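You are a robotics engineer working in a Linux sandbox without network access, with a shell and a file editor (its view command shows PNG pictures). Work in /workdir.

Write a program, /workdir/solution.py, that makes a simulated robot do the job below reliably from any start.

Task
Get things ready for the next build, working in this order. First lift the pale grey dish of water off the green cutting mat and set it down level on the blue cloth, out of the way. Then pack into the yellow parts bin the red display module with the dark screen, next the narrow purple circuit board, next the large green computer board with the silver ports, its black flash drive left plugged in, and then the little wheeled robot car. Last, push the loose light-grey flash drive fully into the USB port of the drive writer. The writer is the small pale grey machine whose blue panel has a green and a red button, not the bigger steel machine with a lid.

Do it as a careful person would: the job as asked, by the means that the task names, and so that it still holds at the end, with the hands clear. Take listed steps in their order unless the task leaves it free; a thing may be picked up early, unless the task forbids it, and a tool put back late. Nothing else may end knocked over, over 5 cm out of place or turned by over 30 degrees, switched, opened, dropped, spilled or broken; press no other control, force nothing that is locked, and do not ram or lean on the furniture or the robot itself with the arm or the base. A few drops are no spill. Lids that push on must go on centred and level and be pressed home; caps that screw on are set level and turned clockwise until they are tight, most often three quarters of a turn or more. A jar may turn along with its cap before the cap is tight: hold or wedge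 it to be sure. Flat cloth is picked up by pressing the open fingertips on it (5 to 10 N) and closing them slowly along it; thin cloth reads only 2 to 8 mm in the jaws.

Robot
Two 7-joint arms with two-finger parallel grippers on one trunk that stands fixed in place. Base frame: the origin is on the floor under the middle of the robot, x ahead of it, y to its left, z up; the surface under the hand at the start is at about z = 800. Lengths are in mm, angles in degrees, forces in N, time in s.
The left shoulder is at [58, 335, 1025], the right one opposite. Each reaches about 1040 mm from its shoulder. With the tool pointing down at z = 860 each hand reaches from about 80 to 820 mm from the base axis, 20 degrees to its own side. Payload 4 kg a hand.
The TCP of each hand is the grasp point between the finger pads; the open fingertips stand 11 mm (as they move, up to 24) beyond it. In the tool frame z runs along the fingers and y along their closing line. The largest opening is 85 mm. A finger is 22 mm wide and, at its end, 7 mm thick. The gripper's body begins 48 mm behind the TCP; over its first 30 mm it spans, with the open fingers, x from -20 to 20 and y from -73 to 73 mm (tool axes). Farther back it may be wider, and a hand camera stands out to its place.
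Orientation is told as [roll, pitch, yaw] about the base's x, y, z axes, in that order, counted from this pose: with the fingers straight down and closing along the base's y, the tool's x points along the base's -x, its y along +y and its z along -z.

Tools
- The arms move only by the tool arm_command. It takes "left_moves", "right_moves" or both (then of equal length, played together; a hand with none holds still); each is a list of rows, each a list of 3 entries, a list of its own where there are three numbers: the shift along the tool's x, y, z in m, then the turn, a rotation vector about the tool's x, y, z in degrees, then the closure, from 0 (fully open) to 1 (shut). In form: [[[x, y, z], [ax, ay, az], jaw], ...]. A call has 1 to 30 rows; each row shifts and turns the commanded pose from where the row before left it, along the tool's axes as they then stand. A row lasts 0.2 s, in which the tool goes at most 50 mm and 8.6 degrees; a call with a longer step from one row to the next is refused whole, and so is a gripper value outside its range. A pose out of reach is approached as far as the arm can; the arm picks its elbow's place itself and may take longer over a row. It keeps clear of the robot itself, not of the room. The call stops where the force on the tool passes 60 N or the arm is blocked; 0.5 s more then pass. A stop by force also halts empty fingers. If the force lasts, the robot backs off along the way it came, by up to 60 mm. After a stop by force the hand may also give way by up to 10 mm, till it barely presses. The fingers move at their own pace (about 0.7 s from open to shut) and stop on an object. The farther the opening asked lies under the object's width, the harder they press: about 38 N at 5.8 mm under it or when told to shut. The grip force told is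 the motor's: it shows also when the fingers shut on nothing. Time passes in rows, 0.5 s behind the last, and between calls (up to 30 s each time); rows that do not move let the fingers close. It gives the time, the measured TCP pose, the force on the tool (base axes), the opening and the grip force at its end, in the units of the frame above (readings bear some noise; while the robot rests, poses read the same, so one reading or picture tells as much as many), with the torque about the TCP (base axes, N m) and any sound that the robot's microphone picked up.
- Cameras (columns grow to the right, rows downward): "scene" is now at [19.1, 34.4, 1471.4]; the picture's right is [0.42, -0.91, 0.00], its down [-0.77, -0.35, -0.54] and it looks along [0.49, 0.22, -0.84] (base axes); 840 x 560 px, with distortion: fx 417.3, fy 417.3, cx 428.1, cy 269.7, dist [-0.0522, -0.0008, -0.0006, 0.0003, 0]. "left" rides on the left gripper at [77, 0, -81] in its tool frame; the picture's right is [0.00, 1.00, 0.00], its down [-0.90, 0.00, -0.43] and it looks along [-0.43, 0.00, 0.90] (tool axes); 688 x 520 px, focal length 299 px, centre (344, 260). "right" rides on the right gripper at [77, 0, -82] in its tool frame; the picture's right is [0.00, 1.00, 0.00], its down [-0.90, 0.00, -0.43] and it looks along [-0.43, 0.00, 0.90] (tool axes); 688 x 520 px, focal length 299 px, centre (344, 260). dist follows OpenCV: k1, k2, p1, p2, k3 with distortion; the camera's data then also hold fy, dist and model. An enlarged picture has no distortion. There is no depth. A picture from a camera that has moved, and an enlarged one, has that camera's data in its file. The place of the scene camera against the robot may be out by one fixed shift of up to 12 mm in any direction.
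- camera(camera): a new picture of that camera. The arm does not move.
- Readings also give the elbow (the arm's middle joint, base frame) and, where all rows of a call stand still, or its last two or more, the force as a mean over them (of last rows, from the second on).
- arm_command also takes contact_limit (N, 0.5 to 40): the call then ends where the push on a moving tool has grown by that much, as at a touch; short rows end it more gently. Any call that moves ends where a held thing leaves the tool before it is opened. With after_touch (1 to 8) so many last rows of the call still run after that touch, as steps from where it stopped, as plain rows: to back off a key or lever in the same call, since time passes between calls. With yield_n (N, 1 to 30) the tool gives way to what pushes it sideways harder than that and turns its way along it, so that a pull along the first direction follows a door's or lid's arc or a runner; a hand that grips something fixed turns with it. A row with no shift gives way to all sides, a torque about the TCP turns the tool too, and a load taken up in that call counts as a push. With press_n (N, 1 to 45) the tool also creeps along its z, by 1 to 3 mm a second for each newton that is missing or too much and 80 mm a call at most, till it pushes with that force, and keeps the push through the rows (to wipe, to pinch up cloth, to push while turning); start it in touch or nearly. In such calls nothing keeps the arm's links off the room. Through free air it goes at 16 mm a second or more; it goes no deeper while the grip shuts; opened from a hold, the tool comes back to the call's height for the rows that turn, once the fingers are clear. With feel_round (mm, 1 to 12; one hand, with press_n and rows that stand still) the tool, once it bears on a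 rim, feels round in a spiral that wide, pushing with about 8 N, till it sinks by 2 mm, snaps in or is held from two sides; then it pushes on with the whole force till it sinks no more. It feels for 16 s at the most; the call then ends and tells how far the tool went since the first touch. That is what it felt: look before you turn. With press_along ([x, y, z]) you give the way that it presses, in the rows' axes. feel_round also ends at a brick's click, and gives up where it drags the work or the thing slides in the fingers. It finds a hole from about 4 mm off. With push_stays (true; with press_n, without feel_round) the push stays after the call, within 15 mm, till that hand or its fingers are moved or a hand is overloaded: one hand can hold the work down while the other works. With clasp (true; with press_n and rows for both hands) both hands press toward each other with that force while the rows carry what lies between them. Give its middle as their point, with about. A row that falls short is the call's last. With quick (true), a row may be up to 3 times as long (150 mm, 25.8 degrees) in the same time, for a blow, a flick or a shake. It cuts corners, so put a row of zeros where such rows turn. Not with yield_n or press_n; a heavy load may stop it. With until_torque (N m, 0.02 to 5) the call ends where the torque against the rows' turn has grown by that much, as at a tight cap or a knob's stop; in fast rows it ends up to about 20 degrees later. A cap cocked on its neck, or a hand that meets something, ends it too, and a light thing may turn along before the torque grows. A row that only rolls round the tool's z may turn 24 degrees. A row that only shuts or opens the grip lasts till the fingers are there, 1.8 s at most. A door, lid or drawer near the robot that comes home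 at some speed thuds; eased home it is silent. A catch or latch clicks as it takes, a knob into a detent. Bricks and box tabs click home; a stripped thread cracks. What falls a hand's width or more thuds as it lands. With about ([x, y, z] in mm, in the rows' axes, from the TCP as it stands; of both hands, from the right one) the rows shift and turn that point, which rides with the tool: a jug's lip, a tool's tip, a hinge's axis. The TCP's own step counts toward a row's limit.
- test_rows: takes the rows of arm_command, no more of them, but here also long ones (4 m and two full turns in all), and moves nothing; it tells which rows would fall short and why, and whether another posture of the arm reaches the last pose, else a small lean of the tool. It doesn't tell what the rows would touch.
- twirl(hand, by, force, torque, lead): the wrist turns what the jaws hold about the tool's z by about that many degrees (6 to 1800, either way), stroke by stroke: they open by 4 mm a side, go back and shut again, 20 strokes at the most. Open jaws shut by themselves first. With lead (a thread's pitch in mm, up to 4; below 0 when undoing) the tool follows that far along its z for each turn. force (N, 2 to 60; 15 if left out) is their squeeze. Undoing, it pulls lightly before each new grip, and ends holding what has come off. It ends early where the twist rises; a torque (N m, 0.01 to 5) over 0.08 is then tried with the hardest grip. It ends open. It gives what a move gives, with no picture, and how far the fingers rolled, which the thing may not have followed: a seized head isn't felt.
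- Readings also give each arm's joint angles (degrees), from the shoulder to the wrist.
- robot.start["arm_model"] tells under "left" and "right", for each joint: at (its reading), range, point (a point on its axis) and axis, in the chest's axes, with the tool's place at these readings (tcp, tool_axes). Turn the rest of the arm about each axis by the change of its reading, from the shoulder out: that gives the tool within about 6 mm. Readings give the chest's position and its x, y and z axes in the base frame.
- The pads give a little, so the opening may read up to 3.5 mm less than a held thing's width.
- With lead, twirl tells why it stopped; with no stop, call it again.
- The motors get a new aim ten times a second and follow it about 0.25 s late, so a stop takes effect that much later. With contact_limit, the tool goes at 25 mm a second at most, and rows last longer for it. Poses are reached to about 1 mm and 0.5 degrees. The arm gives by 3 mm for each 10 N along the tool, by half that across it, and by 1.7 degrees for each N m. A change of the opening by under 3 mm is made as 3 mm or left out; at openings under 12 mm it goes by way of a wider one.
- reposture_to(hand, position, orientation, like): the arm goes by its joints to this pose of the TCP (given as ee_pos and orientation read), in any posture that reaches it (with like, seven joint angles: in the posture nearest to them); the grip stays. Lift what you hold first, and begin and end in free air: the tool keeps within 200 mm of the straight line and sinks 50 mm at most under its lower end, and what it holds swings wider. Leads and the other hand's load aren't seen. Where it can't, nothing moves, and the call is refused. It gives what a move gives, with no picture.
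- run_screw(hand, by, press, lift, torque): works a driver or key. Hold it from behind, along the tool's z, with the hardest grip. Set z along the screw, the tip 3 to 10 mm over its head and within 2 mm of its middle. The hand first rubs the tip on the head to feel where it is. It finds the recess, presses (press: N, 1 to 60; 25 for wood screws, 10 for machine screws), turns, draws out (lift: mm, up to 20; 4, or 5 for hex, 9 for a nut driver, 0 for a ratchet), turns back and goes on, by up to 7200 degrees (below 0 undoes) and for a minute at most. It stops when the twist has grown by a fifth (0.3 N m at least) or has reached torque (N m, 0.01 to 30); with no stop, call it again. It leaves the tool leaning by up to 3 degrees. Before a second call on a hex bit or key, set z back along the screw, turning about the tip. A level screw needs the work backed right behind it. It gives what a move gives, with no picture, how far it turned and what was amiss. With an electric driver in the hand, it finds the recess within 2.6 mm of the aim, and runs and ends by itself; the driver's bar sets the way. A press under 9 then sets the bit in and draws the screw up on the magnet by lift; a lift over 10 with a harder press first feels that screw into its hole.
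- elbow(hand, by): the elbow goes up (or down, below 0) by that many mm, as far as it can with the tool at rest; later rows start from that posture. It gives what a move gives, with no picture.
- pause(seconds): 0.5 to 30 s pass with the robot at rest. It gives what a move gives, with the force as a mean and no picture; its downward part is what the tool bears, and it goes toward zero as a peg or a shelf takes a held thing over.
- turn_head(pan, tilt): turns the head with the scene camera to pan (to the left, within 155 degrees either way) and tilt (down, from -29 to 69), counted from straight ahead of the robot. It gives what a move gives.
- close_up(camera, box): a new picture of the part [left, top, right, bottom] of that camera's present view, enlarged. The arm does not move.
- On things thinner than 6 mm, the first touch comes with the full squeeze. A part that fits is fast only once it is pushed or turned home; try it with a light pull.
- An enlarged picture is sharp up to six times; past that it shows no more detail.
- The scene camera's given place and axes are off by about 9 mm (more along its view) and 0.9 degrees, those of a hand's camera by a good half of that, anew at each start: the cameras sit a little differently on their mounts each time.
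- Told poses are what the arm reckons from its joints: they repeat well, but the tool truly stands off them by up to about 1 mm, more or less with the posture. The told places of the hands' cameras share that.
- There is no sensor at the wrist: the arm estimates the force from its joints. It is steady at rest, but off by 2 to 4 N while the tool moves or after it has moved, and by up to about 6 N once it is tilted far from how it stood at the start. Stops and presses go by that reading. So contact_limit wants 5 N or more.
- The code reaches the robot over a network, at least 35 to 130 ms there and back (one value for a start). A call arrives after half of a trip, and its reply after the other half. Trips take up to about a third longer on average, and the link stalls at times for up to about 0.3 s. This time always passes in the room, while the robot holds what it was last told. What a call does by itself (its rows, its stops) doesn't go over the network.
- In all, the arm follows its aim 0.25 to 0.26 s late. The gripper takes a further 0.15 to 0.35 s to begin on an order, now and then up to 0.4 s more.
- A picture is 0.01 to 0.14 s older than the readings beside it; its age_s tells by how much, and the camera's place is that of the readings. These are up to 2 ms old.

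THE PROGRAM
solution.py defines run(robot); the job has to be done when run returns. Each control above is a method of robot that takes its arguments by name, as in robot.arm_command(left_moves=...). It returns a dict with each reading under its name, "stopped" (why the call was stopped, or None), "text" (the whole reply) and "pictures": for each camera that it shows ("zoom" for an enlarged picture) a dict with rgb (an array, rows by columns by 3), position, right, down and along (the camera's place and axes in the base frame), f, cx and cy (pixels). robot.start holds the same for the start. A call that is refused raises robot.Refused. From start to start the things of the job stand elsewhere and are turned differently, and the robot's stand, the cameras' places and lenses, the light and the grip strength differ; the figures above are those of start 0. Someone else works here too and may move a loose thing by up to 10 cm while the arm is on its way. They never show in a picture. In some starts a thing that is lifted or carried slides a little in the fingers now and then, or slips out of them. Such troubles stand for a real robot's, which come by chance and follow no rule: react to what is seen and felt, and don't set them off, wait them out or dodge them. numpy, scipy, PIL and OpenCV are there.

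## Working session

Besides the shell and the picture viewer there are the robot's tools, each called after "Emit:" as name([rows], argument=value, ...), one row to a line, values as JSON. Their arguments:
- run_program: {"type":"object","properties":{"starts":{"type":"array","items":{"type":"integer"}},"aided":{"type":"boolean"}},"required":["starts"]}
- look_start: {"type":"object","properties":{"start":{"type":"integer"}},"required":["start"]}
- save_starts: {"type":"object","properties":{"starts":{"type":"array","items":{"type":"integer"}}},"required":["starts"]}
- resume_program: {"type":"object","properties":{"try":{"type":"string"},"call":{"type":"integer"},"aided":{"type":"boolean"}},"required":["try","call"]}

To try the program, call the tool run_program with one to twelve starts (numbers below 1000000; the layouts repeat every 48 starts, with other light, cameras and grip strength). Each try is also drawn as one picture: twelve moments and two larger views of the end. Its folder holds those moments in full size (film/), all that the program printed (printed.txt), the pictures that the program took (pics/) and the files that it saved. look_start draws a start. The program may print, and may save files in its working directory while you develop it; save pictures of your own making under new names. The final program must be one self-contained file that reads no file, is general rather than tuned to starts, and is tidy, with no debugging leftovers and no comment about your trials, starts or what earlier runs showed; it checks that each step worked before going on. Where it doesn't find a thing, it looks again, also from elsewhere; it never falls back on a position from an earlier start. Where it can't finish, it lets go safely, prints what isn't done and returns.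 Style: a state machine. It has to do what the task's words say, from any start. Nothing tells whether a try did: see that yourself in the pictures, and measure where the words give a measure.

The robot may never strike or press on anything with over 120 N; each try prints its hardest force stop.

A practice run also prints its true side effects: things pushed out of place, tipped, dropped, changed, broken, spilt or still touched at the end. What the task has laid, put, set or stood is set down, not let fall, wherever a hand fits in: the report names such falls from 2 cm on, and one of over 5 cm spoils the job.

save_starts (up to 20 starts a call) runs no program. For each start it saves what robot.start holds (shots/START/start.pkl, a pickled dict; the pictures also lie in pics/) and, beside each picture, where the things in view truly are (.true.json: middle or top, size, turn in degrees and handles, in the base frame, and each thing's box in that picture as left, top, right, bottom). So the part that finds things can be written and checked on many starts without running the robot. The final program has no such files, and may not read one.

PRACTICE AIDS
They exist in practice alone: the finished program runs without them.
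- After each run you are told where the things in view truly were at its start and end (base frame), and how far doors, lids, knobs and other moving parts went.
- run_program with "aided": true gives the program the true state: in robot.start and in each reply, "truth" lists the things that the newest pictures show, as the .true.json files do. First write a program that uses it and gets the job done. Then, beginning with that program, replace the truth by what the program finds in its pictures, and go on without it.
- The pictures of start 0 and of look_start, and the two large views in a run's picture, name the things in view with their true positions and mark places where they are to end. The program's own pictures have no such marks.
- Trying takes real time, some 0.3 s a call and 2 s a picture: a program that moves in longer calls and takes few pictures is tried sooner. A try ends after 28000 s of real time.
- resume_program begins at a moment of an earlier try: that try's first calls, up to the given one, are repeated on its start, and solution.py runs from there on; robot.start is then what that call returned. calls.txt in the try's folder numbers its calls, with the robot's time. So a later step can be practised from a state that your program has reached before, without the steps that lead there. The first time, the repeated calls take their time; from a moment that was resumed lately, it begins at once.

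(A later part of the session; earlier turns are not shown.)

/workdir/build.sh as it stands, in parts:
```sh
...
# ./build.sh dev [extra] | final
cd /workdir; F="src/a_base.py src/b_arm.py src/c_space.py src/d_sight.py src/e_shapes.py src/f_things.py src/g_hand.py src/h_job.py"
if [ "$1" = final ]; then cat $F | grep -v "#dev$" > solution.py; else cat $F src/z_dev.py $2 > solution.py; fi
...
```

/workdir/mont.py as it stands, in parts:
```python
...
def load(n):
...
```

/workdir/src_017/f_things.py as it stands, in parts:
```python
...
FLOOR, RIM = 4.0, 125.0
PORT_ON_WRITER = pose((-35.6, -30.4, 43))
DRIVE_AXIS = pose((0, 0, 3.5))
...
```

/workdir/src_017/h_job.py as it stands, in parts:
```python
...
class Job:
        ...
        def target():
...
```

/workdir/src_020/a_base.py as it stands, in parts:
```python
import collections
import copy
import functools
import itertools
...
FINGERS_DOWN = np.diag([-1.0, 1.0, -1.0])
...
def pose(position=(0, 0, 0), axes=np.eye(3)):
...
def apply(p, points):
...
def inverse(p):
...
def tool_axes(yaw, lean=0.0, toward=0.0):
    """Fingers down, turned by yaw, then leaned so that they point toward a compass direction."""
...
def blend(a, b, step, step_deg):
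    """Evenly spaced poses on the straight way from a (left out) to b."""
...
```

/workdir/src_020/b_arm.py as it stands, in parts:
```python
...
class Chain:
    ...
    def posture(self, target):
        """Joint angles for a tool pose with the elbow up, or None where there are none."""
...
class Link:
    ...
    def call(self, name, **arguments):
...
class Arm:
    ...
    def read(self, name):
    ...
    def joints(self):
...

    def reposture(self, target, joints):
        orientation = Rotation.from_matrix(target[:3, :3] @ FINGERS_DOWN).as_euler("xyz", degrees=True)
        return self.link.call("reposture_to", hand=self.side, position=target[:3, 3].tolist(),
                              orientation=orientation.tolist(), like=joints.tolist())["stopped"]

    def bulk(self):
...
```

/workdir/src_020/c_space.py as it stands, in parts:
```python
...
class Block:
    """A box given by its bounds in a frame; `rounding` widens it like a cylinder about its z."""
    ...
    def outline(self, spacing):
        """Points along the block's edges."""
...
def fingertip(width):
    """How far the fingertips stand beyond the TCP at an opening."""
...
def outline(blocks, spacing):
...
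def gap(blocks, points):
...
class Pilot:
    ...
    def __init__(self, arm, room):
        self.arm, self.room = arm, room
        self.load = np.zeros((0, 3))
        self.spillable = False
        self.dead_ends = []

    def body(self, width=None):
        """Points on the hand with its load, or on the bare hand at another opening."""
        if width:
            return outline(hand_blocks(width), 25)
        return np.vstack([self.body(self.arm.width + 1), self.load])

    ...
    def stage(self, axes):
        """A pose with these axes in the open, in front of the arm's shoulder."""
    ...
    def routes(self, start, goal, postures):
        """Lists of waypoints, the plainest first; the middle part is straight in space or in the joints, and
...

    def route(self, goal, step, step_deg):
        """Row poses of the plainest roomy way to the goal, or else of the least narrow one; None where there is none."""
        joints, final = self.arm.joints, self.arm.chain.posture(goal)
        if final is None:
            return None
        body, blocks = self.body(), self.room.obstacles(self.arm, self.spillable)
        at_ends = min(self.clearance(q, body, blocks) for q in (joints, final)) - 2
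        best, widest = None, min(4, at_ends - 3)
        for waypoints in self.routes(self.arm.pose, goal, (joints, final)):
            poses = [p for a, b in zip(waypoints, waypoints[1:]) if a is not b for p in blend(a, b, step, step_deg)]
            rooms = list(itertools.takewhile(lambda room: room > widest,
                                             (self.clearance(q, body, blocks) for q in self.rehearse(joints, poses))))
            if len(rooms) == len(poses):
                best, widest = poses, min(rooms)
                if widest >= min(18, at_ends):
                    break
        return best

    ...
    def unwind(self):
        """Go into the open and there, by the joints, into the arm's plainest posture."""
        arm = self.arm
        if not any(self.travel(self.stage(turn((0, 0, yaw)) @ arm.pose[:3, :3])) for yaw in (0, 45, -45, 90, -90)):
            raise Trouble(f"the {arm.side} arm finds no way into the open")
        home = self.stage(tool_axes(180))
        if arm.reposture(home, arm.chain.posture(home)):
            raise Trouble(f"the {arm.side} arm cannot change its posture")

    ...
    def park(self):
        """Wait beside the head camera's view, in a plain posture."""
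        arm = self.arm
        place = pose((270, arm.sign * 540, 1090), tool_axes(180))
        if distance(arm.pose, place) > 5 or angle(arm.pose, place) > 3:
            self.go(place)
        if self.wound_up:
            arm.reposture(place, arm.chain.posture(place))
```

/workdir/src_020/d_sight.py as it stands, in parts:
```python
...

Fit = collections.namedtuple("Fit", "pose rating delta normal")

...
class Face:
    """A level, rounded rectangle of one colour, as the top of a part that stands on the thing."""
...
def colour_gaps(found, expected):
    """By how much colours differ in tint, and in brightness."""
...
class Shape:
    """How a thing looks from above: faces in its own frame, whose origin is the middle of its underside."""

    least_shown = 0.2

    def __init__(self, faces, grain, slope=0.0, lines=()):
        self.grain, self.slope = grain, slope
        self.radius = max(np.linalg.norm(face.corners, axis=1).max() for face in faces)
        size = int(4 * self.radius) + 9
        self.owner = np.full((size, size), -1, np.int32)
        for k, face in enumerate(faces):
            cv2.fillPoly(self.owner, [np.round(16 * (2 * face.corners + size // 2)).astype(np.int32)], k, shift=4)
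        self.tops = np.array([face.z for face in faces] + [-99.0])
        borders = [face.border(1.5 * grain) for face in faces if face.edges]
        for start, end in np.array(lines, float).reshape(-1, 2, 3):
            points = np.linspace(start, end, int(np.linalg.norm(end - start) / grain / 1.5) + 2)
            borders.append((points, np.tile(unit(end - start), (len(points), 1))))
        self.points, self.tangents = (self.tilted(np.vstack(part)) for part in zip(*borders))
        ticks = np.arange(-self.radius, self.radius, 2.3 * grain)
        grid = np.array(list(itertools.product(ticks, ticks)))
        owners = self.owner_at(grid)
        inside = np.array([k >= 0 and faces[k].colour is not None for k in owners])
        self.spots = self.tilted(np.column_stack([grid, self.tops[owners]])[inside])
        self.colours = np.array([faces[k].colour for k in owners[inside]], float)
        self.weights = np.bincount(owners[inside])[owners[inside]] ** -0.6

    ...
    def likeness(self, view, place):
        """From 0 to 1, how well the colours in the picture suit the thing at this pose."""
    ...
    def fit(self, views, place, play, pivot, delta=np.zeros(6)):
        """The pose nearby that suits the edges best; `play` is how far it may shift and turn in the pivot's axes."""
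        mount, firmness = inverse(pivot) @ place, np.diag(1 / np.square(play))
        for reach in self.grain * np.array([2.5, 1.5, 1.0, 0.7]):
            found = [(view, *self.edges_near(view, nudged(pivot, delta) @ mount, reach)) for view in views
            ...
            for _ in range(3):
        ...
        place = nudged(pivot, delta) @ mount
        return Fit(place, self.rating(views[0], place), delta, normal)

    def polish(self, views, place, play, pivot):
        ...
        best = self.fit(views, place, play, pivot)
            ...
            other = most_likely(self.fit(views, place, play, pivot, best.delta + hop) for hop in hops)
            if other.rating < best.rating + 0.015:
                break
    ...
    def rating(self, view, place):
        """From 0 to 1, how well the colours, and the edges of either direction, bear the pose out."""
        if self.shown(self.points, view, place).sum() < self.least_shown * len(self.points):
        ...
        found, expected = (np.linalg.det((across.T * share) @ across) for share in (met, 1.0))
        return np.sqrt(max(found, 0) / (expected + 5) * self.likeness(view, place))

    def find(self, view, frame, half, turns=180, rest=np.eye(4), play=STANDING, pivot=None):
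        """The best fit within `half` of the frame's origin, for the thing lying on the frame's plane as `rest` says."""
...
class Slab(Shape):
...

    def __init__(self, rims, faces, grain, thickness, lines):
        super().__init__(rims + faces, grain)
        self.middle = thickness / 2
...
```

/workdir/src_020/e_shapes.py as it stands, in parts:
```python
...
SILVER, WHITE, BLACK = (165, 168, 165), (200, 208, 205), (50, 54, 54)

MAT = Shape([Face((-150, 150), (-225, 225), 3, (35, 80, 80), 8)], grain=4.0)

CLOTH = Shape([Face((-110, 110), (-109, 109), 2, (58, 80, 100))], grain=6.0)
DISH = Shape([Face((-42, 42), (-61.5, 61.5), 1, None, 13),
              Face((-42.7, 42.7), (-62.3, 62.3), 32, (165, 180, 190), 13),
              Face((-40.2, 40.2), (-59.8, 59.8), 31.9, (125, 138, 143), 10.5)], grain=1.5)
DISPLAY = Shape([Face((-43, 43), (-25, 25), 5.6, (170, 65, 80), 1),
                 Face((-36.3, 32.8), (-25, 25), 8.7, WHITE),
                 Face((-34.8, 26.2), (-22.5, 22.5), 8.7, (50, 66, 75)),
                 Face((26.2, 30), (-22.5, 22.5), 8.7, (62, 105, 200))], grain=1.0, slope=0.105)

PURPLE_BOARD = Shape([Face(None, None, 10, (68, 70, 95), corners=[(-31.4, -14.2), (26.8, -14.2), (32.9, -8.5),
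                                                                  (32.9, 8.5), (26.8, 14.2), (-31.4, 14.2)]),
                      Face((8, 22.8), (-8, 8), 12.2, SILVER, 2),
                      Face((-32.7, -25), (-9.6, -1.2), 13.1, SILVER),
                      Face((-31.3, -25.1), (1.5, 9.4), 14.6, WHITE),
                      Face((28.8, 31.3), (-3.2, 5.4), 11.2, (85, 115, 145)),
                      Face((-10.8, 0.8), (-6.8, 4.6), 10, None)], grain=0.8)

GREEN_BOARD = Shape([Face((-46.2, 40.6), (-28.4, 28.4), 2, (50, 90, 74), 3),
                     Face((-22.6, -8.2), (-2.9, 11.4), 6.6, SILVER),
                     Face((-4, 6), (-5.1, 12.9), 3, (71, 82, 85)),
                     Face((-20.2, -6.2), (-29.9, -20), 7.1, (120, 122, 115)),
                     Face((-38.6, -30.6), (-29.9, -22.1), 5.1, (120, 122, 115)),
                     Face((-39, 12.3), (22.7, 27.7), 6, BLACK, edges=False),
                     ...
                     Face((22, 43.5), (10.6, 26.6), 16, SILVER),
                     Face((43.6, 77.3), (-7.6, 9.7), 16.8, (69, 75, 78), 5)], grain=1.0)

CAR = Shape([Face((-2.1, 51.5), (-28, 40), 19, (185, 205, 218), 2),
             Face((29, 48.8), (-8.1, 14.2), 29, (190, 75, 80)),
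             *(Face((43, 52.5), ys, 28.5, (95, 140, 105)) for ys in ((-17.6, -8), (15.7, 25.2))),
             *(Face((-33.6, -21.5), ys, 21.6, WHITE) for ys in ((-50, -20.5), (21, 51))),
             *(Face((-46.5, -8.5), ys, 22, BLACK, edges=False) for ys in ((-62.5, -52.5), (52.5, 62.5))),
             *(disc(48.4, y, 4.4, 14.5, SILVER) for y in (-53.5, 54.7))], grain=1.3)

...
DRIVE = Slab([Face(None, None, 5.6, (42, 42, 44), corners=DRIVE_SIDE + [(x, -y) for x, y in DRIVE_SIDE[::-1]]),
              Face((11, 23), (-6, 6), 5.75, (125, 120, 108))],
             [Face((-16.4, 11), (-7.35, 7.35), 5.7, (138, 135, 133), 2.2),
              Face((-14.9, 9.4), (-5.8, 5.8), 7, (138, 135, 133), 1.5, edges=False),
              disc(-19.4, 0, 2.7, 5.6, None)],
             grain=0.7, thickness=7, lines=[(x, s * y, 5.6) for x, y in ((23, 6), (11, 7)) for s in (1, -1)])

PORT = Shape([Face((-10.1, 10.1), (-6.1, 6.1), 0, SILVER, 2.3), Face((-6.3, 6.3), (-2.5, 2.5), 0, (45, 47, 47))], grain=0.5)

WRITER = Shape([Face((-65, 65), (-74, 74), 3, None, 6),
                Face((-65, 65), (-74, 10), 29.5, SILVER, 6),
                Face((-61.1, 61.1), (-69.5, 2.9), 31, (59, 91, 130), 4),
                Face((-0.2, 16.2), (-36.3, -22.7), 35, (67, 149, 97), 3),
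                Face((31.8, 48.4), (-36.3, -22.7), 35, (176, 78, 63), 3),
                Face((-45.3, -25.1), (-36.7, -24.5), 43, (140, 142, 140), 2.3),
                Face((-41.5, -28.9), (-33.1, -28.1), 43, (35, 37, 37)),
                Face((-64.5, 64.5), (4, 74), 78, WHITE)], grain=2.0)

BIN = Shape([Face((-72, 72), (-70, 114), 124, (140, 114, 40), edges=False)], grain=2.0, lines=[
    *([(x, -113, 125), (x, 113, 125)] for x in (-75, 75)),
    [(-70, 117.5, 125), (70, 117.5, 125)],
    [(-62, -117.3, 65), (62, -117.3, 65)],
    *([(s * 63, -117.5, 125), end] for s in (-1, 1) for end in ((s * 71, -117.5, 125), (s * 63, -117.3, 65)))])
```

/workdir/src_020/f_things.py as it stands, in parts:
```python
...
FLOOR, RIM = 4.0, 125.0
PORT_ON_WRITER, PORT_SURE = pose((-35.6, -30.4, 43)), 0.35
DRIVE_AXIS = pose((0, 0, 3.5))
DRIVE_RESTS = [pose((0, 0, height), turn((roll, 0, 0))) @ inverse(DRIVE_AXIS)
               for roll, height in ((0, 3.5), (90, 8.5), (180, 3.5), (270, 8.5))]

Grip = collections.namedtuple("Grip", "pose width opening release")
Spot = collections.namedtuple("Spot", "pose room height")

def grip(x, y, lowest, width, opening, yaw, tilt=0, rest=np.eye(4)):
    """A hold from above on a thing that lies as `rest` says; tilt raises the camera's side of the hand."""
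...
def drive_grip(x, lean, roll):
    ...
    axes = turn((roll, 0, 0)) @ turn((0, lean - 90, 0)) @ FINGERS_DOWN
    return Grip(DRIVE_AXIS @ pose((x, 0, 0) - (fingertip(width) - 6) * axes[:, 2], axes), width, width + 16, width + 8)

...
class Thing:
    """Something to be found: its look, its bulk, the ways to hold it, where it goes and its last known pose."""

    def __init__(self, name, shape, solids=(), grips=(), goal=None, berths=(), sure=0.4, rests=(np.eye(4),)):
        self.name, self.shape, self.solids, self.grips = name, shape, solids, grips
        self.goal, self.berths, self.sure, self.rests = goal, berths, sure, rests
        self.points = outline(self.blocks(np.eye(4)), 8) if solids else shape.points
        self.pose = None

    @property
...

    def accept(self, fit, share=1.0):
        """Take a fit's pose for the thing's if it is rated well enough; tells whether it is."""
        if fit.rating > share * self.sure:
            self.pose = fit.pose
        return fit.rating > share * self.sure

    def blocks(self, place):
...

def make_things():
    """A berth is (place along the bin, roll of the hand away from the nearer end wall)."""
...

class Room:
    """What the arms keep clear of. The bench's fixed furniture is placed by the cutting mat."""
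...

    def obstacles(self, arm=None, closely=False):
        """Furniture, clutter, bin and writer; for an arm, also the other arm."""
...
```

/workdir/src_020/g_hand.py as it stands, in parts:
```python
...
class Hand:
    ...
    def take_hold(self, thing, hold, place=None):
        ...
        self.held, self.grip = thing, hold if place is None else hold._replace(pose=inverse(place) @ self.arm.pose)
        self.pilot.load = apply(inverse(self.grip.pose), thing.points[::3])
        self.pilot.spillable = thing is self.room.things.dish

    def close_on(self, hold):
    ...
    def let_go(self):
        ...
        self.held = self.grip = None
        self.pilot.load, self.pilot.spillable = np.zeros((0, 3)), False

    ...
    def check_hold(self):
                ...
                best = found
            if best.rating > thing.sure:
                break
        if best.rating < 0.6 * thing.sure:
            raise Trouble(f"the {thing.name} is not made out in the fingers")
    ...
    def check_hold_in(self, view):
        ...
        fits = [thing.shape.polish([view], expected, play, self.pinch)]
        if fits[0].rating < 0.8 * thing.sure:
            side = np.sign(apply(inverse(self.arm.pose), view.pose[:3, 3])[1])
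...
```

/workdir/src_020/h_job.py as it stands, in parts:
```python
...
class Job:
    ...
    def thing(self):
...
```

View /workdir/view/f.png

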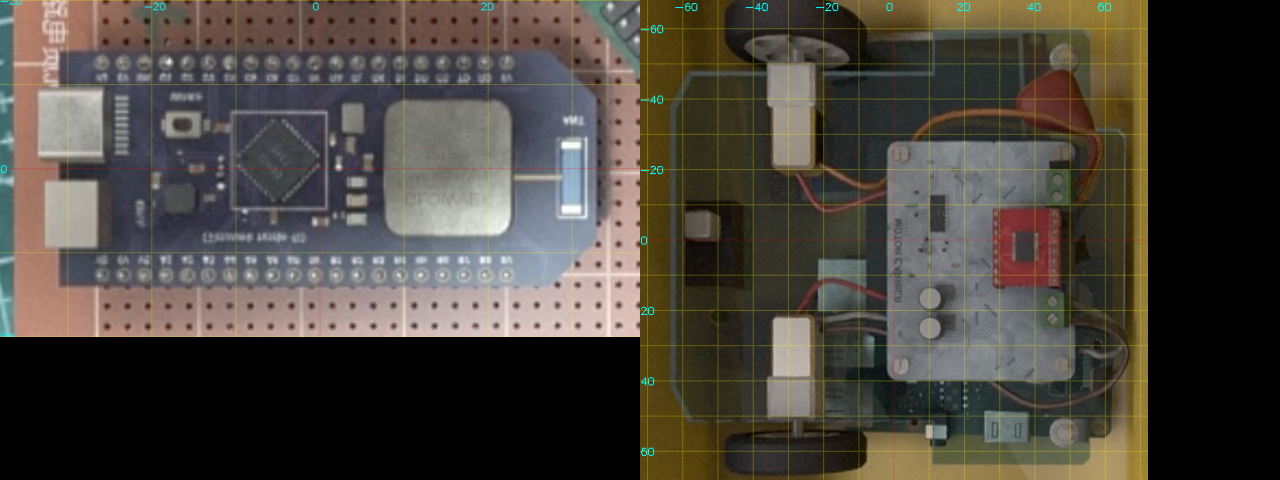

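```bash
cd /workdir; python - <<'EOF'
import re
def sub(f,a,b,n=1):
    s=open(f).read(); assert s.count(a)>=1,(f,a); 
    if n==1: assert s.count(a)==1,(f,a,s.count(a))
    open(f,'w').write(s.replace(a,b))
# ---- sight: ratings are relative to the shape's own threshold
f='src/d_sight.py'
sub(f,'"pose rating delta normal"','"shape pose rating delta normal"')
sub(f,'''    """How a thing looks from above: faces in its own frame, whose origin is the middle of its underside."""
''','''    """How a thing looks from above: faces in its own frame, whose origin is the middle of its underside.

    `grain` is the size of its finest detail, and `sure` the match from which it counts as seen.
    """
''')
sub(f,'''    def __init__(self, faces, grain, slope=0.0, lines=()):
        self.grain, self.slope = grain, slope''','''    def __init__(self, faces, grain, sure=0.4, slope=0.0, lines=()):
        self.grain, self.sure, self.slope = grain, sure, slope''')
sub(f,'return Fit(place, self.rating','return Fit(self, place, self.rating')
sub(f,'best.rating + 0.015','best.rating + 0.04')
sub(f,'''"""From 0 to 1, how well the colours, and the edges of either direction, bear the pose out."""''','''"""How well the colours, and the edges of either direction, bear the pose out; from 1 on, the thing is seen."""''')
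sub(f,'* self.likeness(view, place))\n\n    def find','* self.likeness(view, place)) / self.sure\n\n    def find')
sub(f,'''    def __init__(self, rims, faces, grain, thickness, lines):
        super().__init__(rims + faces, grain)''','''    def __init__(self, rims, faces, grain, sure, thickness, lines):
        super().__init__(rims + faces, grain, sure)''')
open(f,'a').write('''

def changed_cells(before, after):
    """Where two flattened pictures of one place differ by more than grain and thin slivers."""
    tint, light = colour_gaps(*(cv2.GaussianBlur(flat.astype(np.float32), (0, 0), 0.8) for flat in (before, after)))
    changed = (tint > 0.14) | (np.abs(light - np.median(light)) > 0.3)
    return cv2.morphologyEx(changed.astype(np.uint8), cv2.MORPH_OPEN, np.ones((3, 3), np.uint8))
''')
f='src/e_shapes.py'
sub(f,'8)], grain=4.0)','8)], grain=4.0, sure=0.25)')
sub(f,'''grain=1.0, slope=0.105)

PURPLE_BOARD = Shape([Face(None, None, 10, (68, 70, 95), corners=[(-31.4, -14.2), (26.8, -14.2), (32.9, -8.5),
                                                                  (32.9, 8.5), (26.8, 14.2), (-31.4, 14.2)]),''','''grain=1.0, slope=0.105)

DISPLAY_BACK = Shape([Face((-43, 43), (-25, 25), 4.7, (165, 55, 68), 1),
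                      Face((-34, -9.5), (-13, 13), 7.2, (145, 140, 130)),
                      Face((39.5, 42), (-17.7, 17.7), 7.2, None, edges=False)], grain=1.0)

PURPLE_OUTLINE = [(-31.4, -14.2), (26.8, -14.2), (32.9, -8.5), (32.9, 8.5), (26.8, 14.2), (-31.4, 14.2)]

PURPLE_BOARD = Shape([Face(None, None, 10, (68, 70, 95), corners=PURPLE_OUTLINE),''')
sub(f,'''10, None)], grain=0.8)
''','''10, None)], grain=0.8)

PURPLE_BACK = Shape([Face(None, None, 4.9, (58, 56, 76), corners=PURPLE_OUTLINE),
                     *(Face((-28, 23.5), ys, 7.4, None, edges=False) for ys in ((-13.9, -11.4), (11.4, 13.9)))],
                    grain=0.8, sure=0.5, slope=-0.047)
''')
sub(f,'''(69, 75, 78), 5)], grain=1.0)
''','''(69, 75, 78), 5)], grain=1.0)

GREEN_BACK = Shape([Face((43.6, 77.3), (-9.7, 7.6), 6.1, (60, 63, 65), 5),
                    Face((40.6, 43.5), (-26.6, 24.5), 13.9, (130, 130, 122), edges=False),
                    Face((-46.2, 40.6), (-28.4, 28.4), 15.5, (50, 95, 74), 3)], grain=1.0, sure=0.45, slope=0.08)
''')
sub(f,'(-53.5, 54.7))], grain=1.3)','(-53.5, 54.7))], grain=1.3, sure=0.3)')
sub(f,'''             grain=0.7, thickness=7, lines=''','''             grain=0.7, sure=0.42, thickness=7,
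             lines=''')
sub(f,'''PORT = Shape([Face((-10.1, 10.1), (-6.1, 6.1), 0, SILVER, 2.3), Face((-6.3, 6.3), (-2.5, 2.5), 0, (45, 47, 47))], grain=0.5)''','''PORT = Shape([Face((-10.1, 10.1), (-6.1, 6.1), 0, SILVER, 2.3),
              Face((-6.3, 6.3), (-2.5, 2.5), 0, (45, 47, 47))], grain=0.5, sure=0.35)''')
sub(f,'78, WHITE)], grain=2.0)','78, WHITE)], grain=2.0, sure=0.38)')
sub(f,'''BIN = Shape([Face((-72, 72), (-70, 114), 124, (140, 114, 40), edges=False)], grain=2.0, lines=[''','''BIN = Shape([Face((-72, 72), ys, 124, (140, 114, 40), edges=False) for ys in ((-70, 98), (98, 114))],
            grain=2.0, sure=0.3, lines=[''')

# ---- things
f='src/f_things.py'
sub(f,'PORT_ON_WRITER, PORT_SURE = pose((-35.6, -30.4, 43)), 0.35','PORT_ON_WRITER = pose((-35.6, -30.4, 43))')
sub(f,'''Grip = collections.namedtuple("Grip", "pose width opening release")
''','''# A grip is firm when it bears the push of plugging in.
Grip = collections.namedtuple("Grip", "pose width opening release firm", defaults=[False])
# One way up that a thing may lie: its look, its bulk, its grips, and the x at which a fingertip may press on it.
Side = collections.namedtuple("Side", "shape solids grips press_at", defaults=[(), (), 0])
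''')
sub(f,'''    return Grip(DRIVE_AXIS @ pose((x, 0, 0) - (fingertip(width) - 6) * axes[:, 2], axes), width, width + 16, width + 8)''','''    tool = DRIVE_AXIS @ pose((x, 0, 0) - (fingertip(width) - 6) * axes[:, 2], axes)
    return Grip(tool, width, width + 16, width + 8, firm=x < 0)''')
sub(f,'''    """Something to be found: its look, its bulk, the ways to hold it, where it goes and its last known pose."""

    def __init__(self, name, shape, solids=(), grips=(), goal=None, berths=(), sure=0.4, rests=(np.eye(4),)):
        self.name, self.shape, self.solids, self.grips = name, shape, solids, grips
        self.goal, self.berths, self.sure, self.rests = goal, berths, sure, rests
        self.points = outline(self.blocks(np.eye(4)), 8) if solids else shape.points
        self.pose = None
''','''    """Something to be found: the ways up that it may lie, where it goes and its last known pose."""

    def __init__(self, name, *sides, goal=None, berths=(), rests=(np.eye(4),)):
        self.name, self.sides, self.goal, self.berths, self.rests = name, sides, goal, berths, rests
        self.pose = None
        self.lies_as(sides[0].shape)

    def lies_as(self, shape):
        self.shape, self.solids, self.grips, self.press_at = next(side for side in self.sides if side.shape is shape)
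        self.points = outline(self.blocks(np.eye(4)), 8) if self.solids else shape.points
''')
sub(f,'''    def accept(self, fit, share=1.0):
        """Take a fit's pose for the thing's if it is rated well enough; tells whether it is."""
        if fit.rating > share * self.sure:
            self.pose = fit.pose
        return fit.rating > share * self.sure
''','''    def accept(self, fit, least=1.0):
        """Take a fit's pose for the thing's if it is rated well enough; tells whether it is."""
        if fit.rating > least:
            self.pose = fit.pose
            self.lies_as(fit.shape)
        return fit.rating > least
''')
s=open(f).read(); a=s.index('def make_things'); b=s.index('class Room')
s=s[:a]+'''def top_grips(xs, y, lowest, width, opening, tilts=(14, 22)):
    return [grip(x, y, lowest, width, opening, yaw, tilt) for x in xs for yaw in (0, 180) for tilt in tilts]


def make_things():
    """A berth is (place along the bin, roll of the hand away from the nearer end wall)."""
    cloth = Thing("blue cloth", Side(CLOTH))
    box = Thing("parts bin", Side(BIN, [((-76, 76), (-118, 118), (0, RIM + 1))]))
    writer = Thing("drive writer", Side(WRITER, [((-65, 65), (-74, 74), (0, 35)), ((-65, 65), (3, 74), (0, 78)),
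                                                 ((-46, -25), (-37, -24), (0, 43))]))
    dish = Thing("dish of water",
                 Side(DISH, [((-43, 43), (-62.5, 62.5), (0, 32))],
                      [grip(s * 41.5, 0, 9, 2.5, 24, yaw) for s in (-1, 1) for yaw in (90, -90)], None),
                 goal=cloth)
    display = Thing("display module",
                    Side(DISPLAY, [((-43, 43), (-25, 25), (0, 12.5))], top_grips((0, 12, 24, 26, 28, 30, 32, 34), 1, 2, 50, 56)),
                    Side(DISPLAY_BACK, [((-43, 43), (-25, 25), (0, 7)), ((39, 42), (-18, 18), (0, 13))],
                         top_grips((-12, 0, 12), 0, 0.5, 50, 58)),
                    goal=box, berths=[(57, 18)])
    purple = Thing("purple circuit board",
                   Side(PURPLE_BOARD, [((-33, 27), (-14.2, 14.2), (0, 14.6)), ((27, 33), (-11, 11), (0, 11))],
                        top_grips((-10, 0, 10), 0, 2.5, 28.4, 37), 15),
                   Side(PURPLE_BACK, [((-33, 33), (-14.2, 14.2), (0, 14))], top_grips((-10, 0, 10), 0, 0.5, 28.4, 37)),
                   goal=box, berths=[(-81, -24)])
    green = Thing("green computer board",
                  Side(GREEN_BOARD, [((-46.2, 40.6), (-28.4, 28.4), (0, 2)), ((-44, 22), (-30, 27.7), (0, 11)),
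                                     ((22, 44), (-24.5, 26.6), (0, 18)), ((44, 78), (-8, 10), (9, 18))],
                       top_grips((34,), 1, 4, 51, 62), 33),
                  Side(GREEN_BACK, [((-46.2, 44), (-28.4, 30), (0, 19)), ((44, 78), (-10, 8), (2, 13))],
                       top_grips((12, 26), 0, 4, 56.8, 66), 15),
                  goal=box, berths=[(-16, 0)])
    car = Thing("robot car",
                Side(CAR, [((-66, 66), (-50, 50), (8, 14)), ((10, 57), (-62.5, 62.5), (0, 14)),
                           ((-46.5, -8.5), (-62.5, 62.5), (0, 38)), ((-2, 52), (-28, 40), (14, 30))],
                     top_grips((12, 22), 6, 14.5, 68, 78, tilts=(6, 12)), 12),
                goal=box, berths=[(16, 0), (16, 4), (16, -4)])
    drive = Thing("flash drive",
                  Side(DRIVE, [((-23, 11), (-8.5, 8.5), (0, 7)), ((11, 23), (-6, 6), (1.2, 5.8))],
                       [grip(x, 0, 0.5, width, width + 16, yaw, tilt, rest) for rest, width in zip(DRIVE_RESTS, (17, 7, 17, 7))
                        for x in (13, -11) for yaw, tilt in ((0, 0), (0, -10), (0, -20), (0, -30), (180, 0), (180, 30))]),
                  goal=writer, rests=DRIVE_RESTS)
    return types.SimpleNamespace(mat=Thing("cutting mat", Side(MAT)), cloth=cloth, bin=box, writer=writer, dish=dish,
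                                 display=display, purple=purple, green=green, car=car, drive=drive)


'''+s[b:]
s=s.replace('''    def obstacles(self, arm=None''','''    def hazards(self, thing):
        """Where a thing should not come to fall: off the bench's front edge, into the water, or the drive into the bin."""
        things = self.things
        zones = [Block(things.mat.pose, (-900, -350), (-1000, 1000), (-900, 900))]
        for other, margin in ((things.dish, 30), (things.bin, 40)):
            if other not in (thing, thing.goal):
                zones += [Block(other.pose, xs, ys, (-900, 900), margin) for xs, ys, _ in other.solids]
        return zones

    def obstacles(self, arm=None''')
open(f,'w').write(s)

# ---- arm and pilot
f='src/b_arm.py'
sub(f,'''    def reposture(self, target, joints):
        orientation = Rotation.from_matrix(target[:3, :3] @ FINGERS_DOWN).as_euler("xyz", degrees=True)
        return self.link.call("reposture_to", hand=self.side, position=target[:3, 3].tolist(),
                              orientation=orientation.tolist(), like=joints.tolist())["stopped"]
''','''    def reposture(self, target):
        """Go to a pose by the joints, in the plainest posture; tells whether the robot found a way."""
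        orientation = Rotation.from_matrix(target[:3, :3] @ FINGERS_DOWN).as_euler("xyz", degrees=True)
        for _ in range(5):
            with contextlib.suppress(Trouble):
                return not self.link.call("reposture_to", hand=self.side, position=target[:3, 3].tolist(),
                                          orientation=orientation.tolist(), like=self.chain.posture(target).tolist())["stopped"]
        return False
''')
sub('src/a_base.py','import collections\n','import collections\nimport contextlib\n')
f='src/c_space.py'
sub(f,'''        home = self.stage(tool_axes(180))
        if arm.reposture(home, arm.chain.posture(home)):''','''        if not arm.reposture(self.stage(tool_axes(180))):''')
sub(f,'arm.reposture(place, arm.chain.posture(place))','arm.reposture(place)')
sub(f,'''        self.load = np.zeros((0, 3))
        self.spillable = False
        self.dead_ends = []
''','''        self.dead_ends = []
        self.carry()

    def carry(self, points=np.zeros((0, 3)), hazards=(), spillable=False):
        """Note the load: points on it in the tool's frame, and the zones that it had better not pass over."""
        self.load, self.hazards, self.spillable = points, hazards, spillable
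''')
sub(f,'''    def route(self, goal, step, step_deg):''','''    def risk(self, poses):
        """How bad a slip on this way would be, in coarse steps: by the load's height and its way over hazards."""
        path = np.array([apply(p, self.load.mean(axis=0)) for p in poses])
        return round((path[:, 2].max() - path[-1, 2] - 3 * min(gap(self.hazards, path), 0)) / 50)

    def route(self, goal, step, step_deg):''')
sub(f,'''        for waypoints in self.routes(self.arm.pose, goal, (joints, final)):
            poses = [p for a, b in zip(waypoints, waypoints[1:]) if a is not b for p in blend(a, b, step, step_deg)]
            rooms''','''        ways = ([p for a, b in zip(waypoints, waypoints[1:]) if a is not b for p in blend(a, b, step, step_deg)]
                for waypoints in self.routes(self.arm.pose, goal, (joints, final)))
        for poses in sorted(ways, key=self.risk) if self.hazards else ways:
            rooms''')

# ---- hand
f='src/g_hand.py'
sub(f,'''        self.pilot.load = apply(inverse(self.grip.pose), thing.points[::3])
        self.pilot.spillable = thing is self.room.things.dish
''','''        self.pilot.carry(apply(inverse(self.grip.pose), thing.points[::3]), self.room.hazards(thing),
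                         spillable=thing is self.room.things.dish)
''')
sub(f,'self.pilot.load, self.pilot.spillable = np.zeros((0, 3)), False','self.pilot.carry()')
sub(f,'best.rating > thing.sure','best.rating > 1')
sub(f,'0.6 * thing.sure','0.6',2)
sub(f,'0.8 * thing.sure','0.8')
EOF
grep -n "sure\|SURE" src/[fgh]_*.py | cut -c1-150
```

```text
src/g_hand.py:104:        """Note what the fingers hold; with its measured place, the grip is corrected to suit."""
src/g_hand.py:127:        """Measure with the hand's own camera how the thing sits in the fingers; it may have swung between the pads."""
src/g_hand.py:144:        """Measure in a view from the side how the thing sits in the fingers; tells whether it was made out."""
src/h_job.py:27:            if found.rating > 0.5 * thing.sure:
src/h_job.py:68:            if most_likely(fits).rating > 1.2 * thing.sure:
src/h_job.py:73:        """Measure a thing that was found from afar with a free hand's camera, from straight above."""
src/h_job.py:303:            if found.rating < 0.5 * thing.sure:
src/h_job.py:348:        """Hover over the thing and measure it from there, until the hand stands right above the grip."""
src/h_job.py:408:        """Carry the thing over the best spot that `choose` names, measure again, lower it to a touch and let go."""
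src/h_job.py:522:        """Bring the drive near the port and measure the port with the same hand's camera."""
src/h_job.py:535:        if found.rating < PORT_SURE:
src/h_job.py:549:            if found.rating > 0.8 * PORT_SURE:
src/h_job.py:551:            if not (hand.check_hold_in(view) and found.rating > 0.8 * PORT_SURE) and self.troubles < 2:
```

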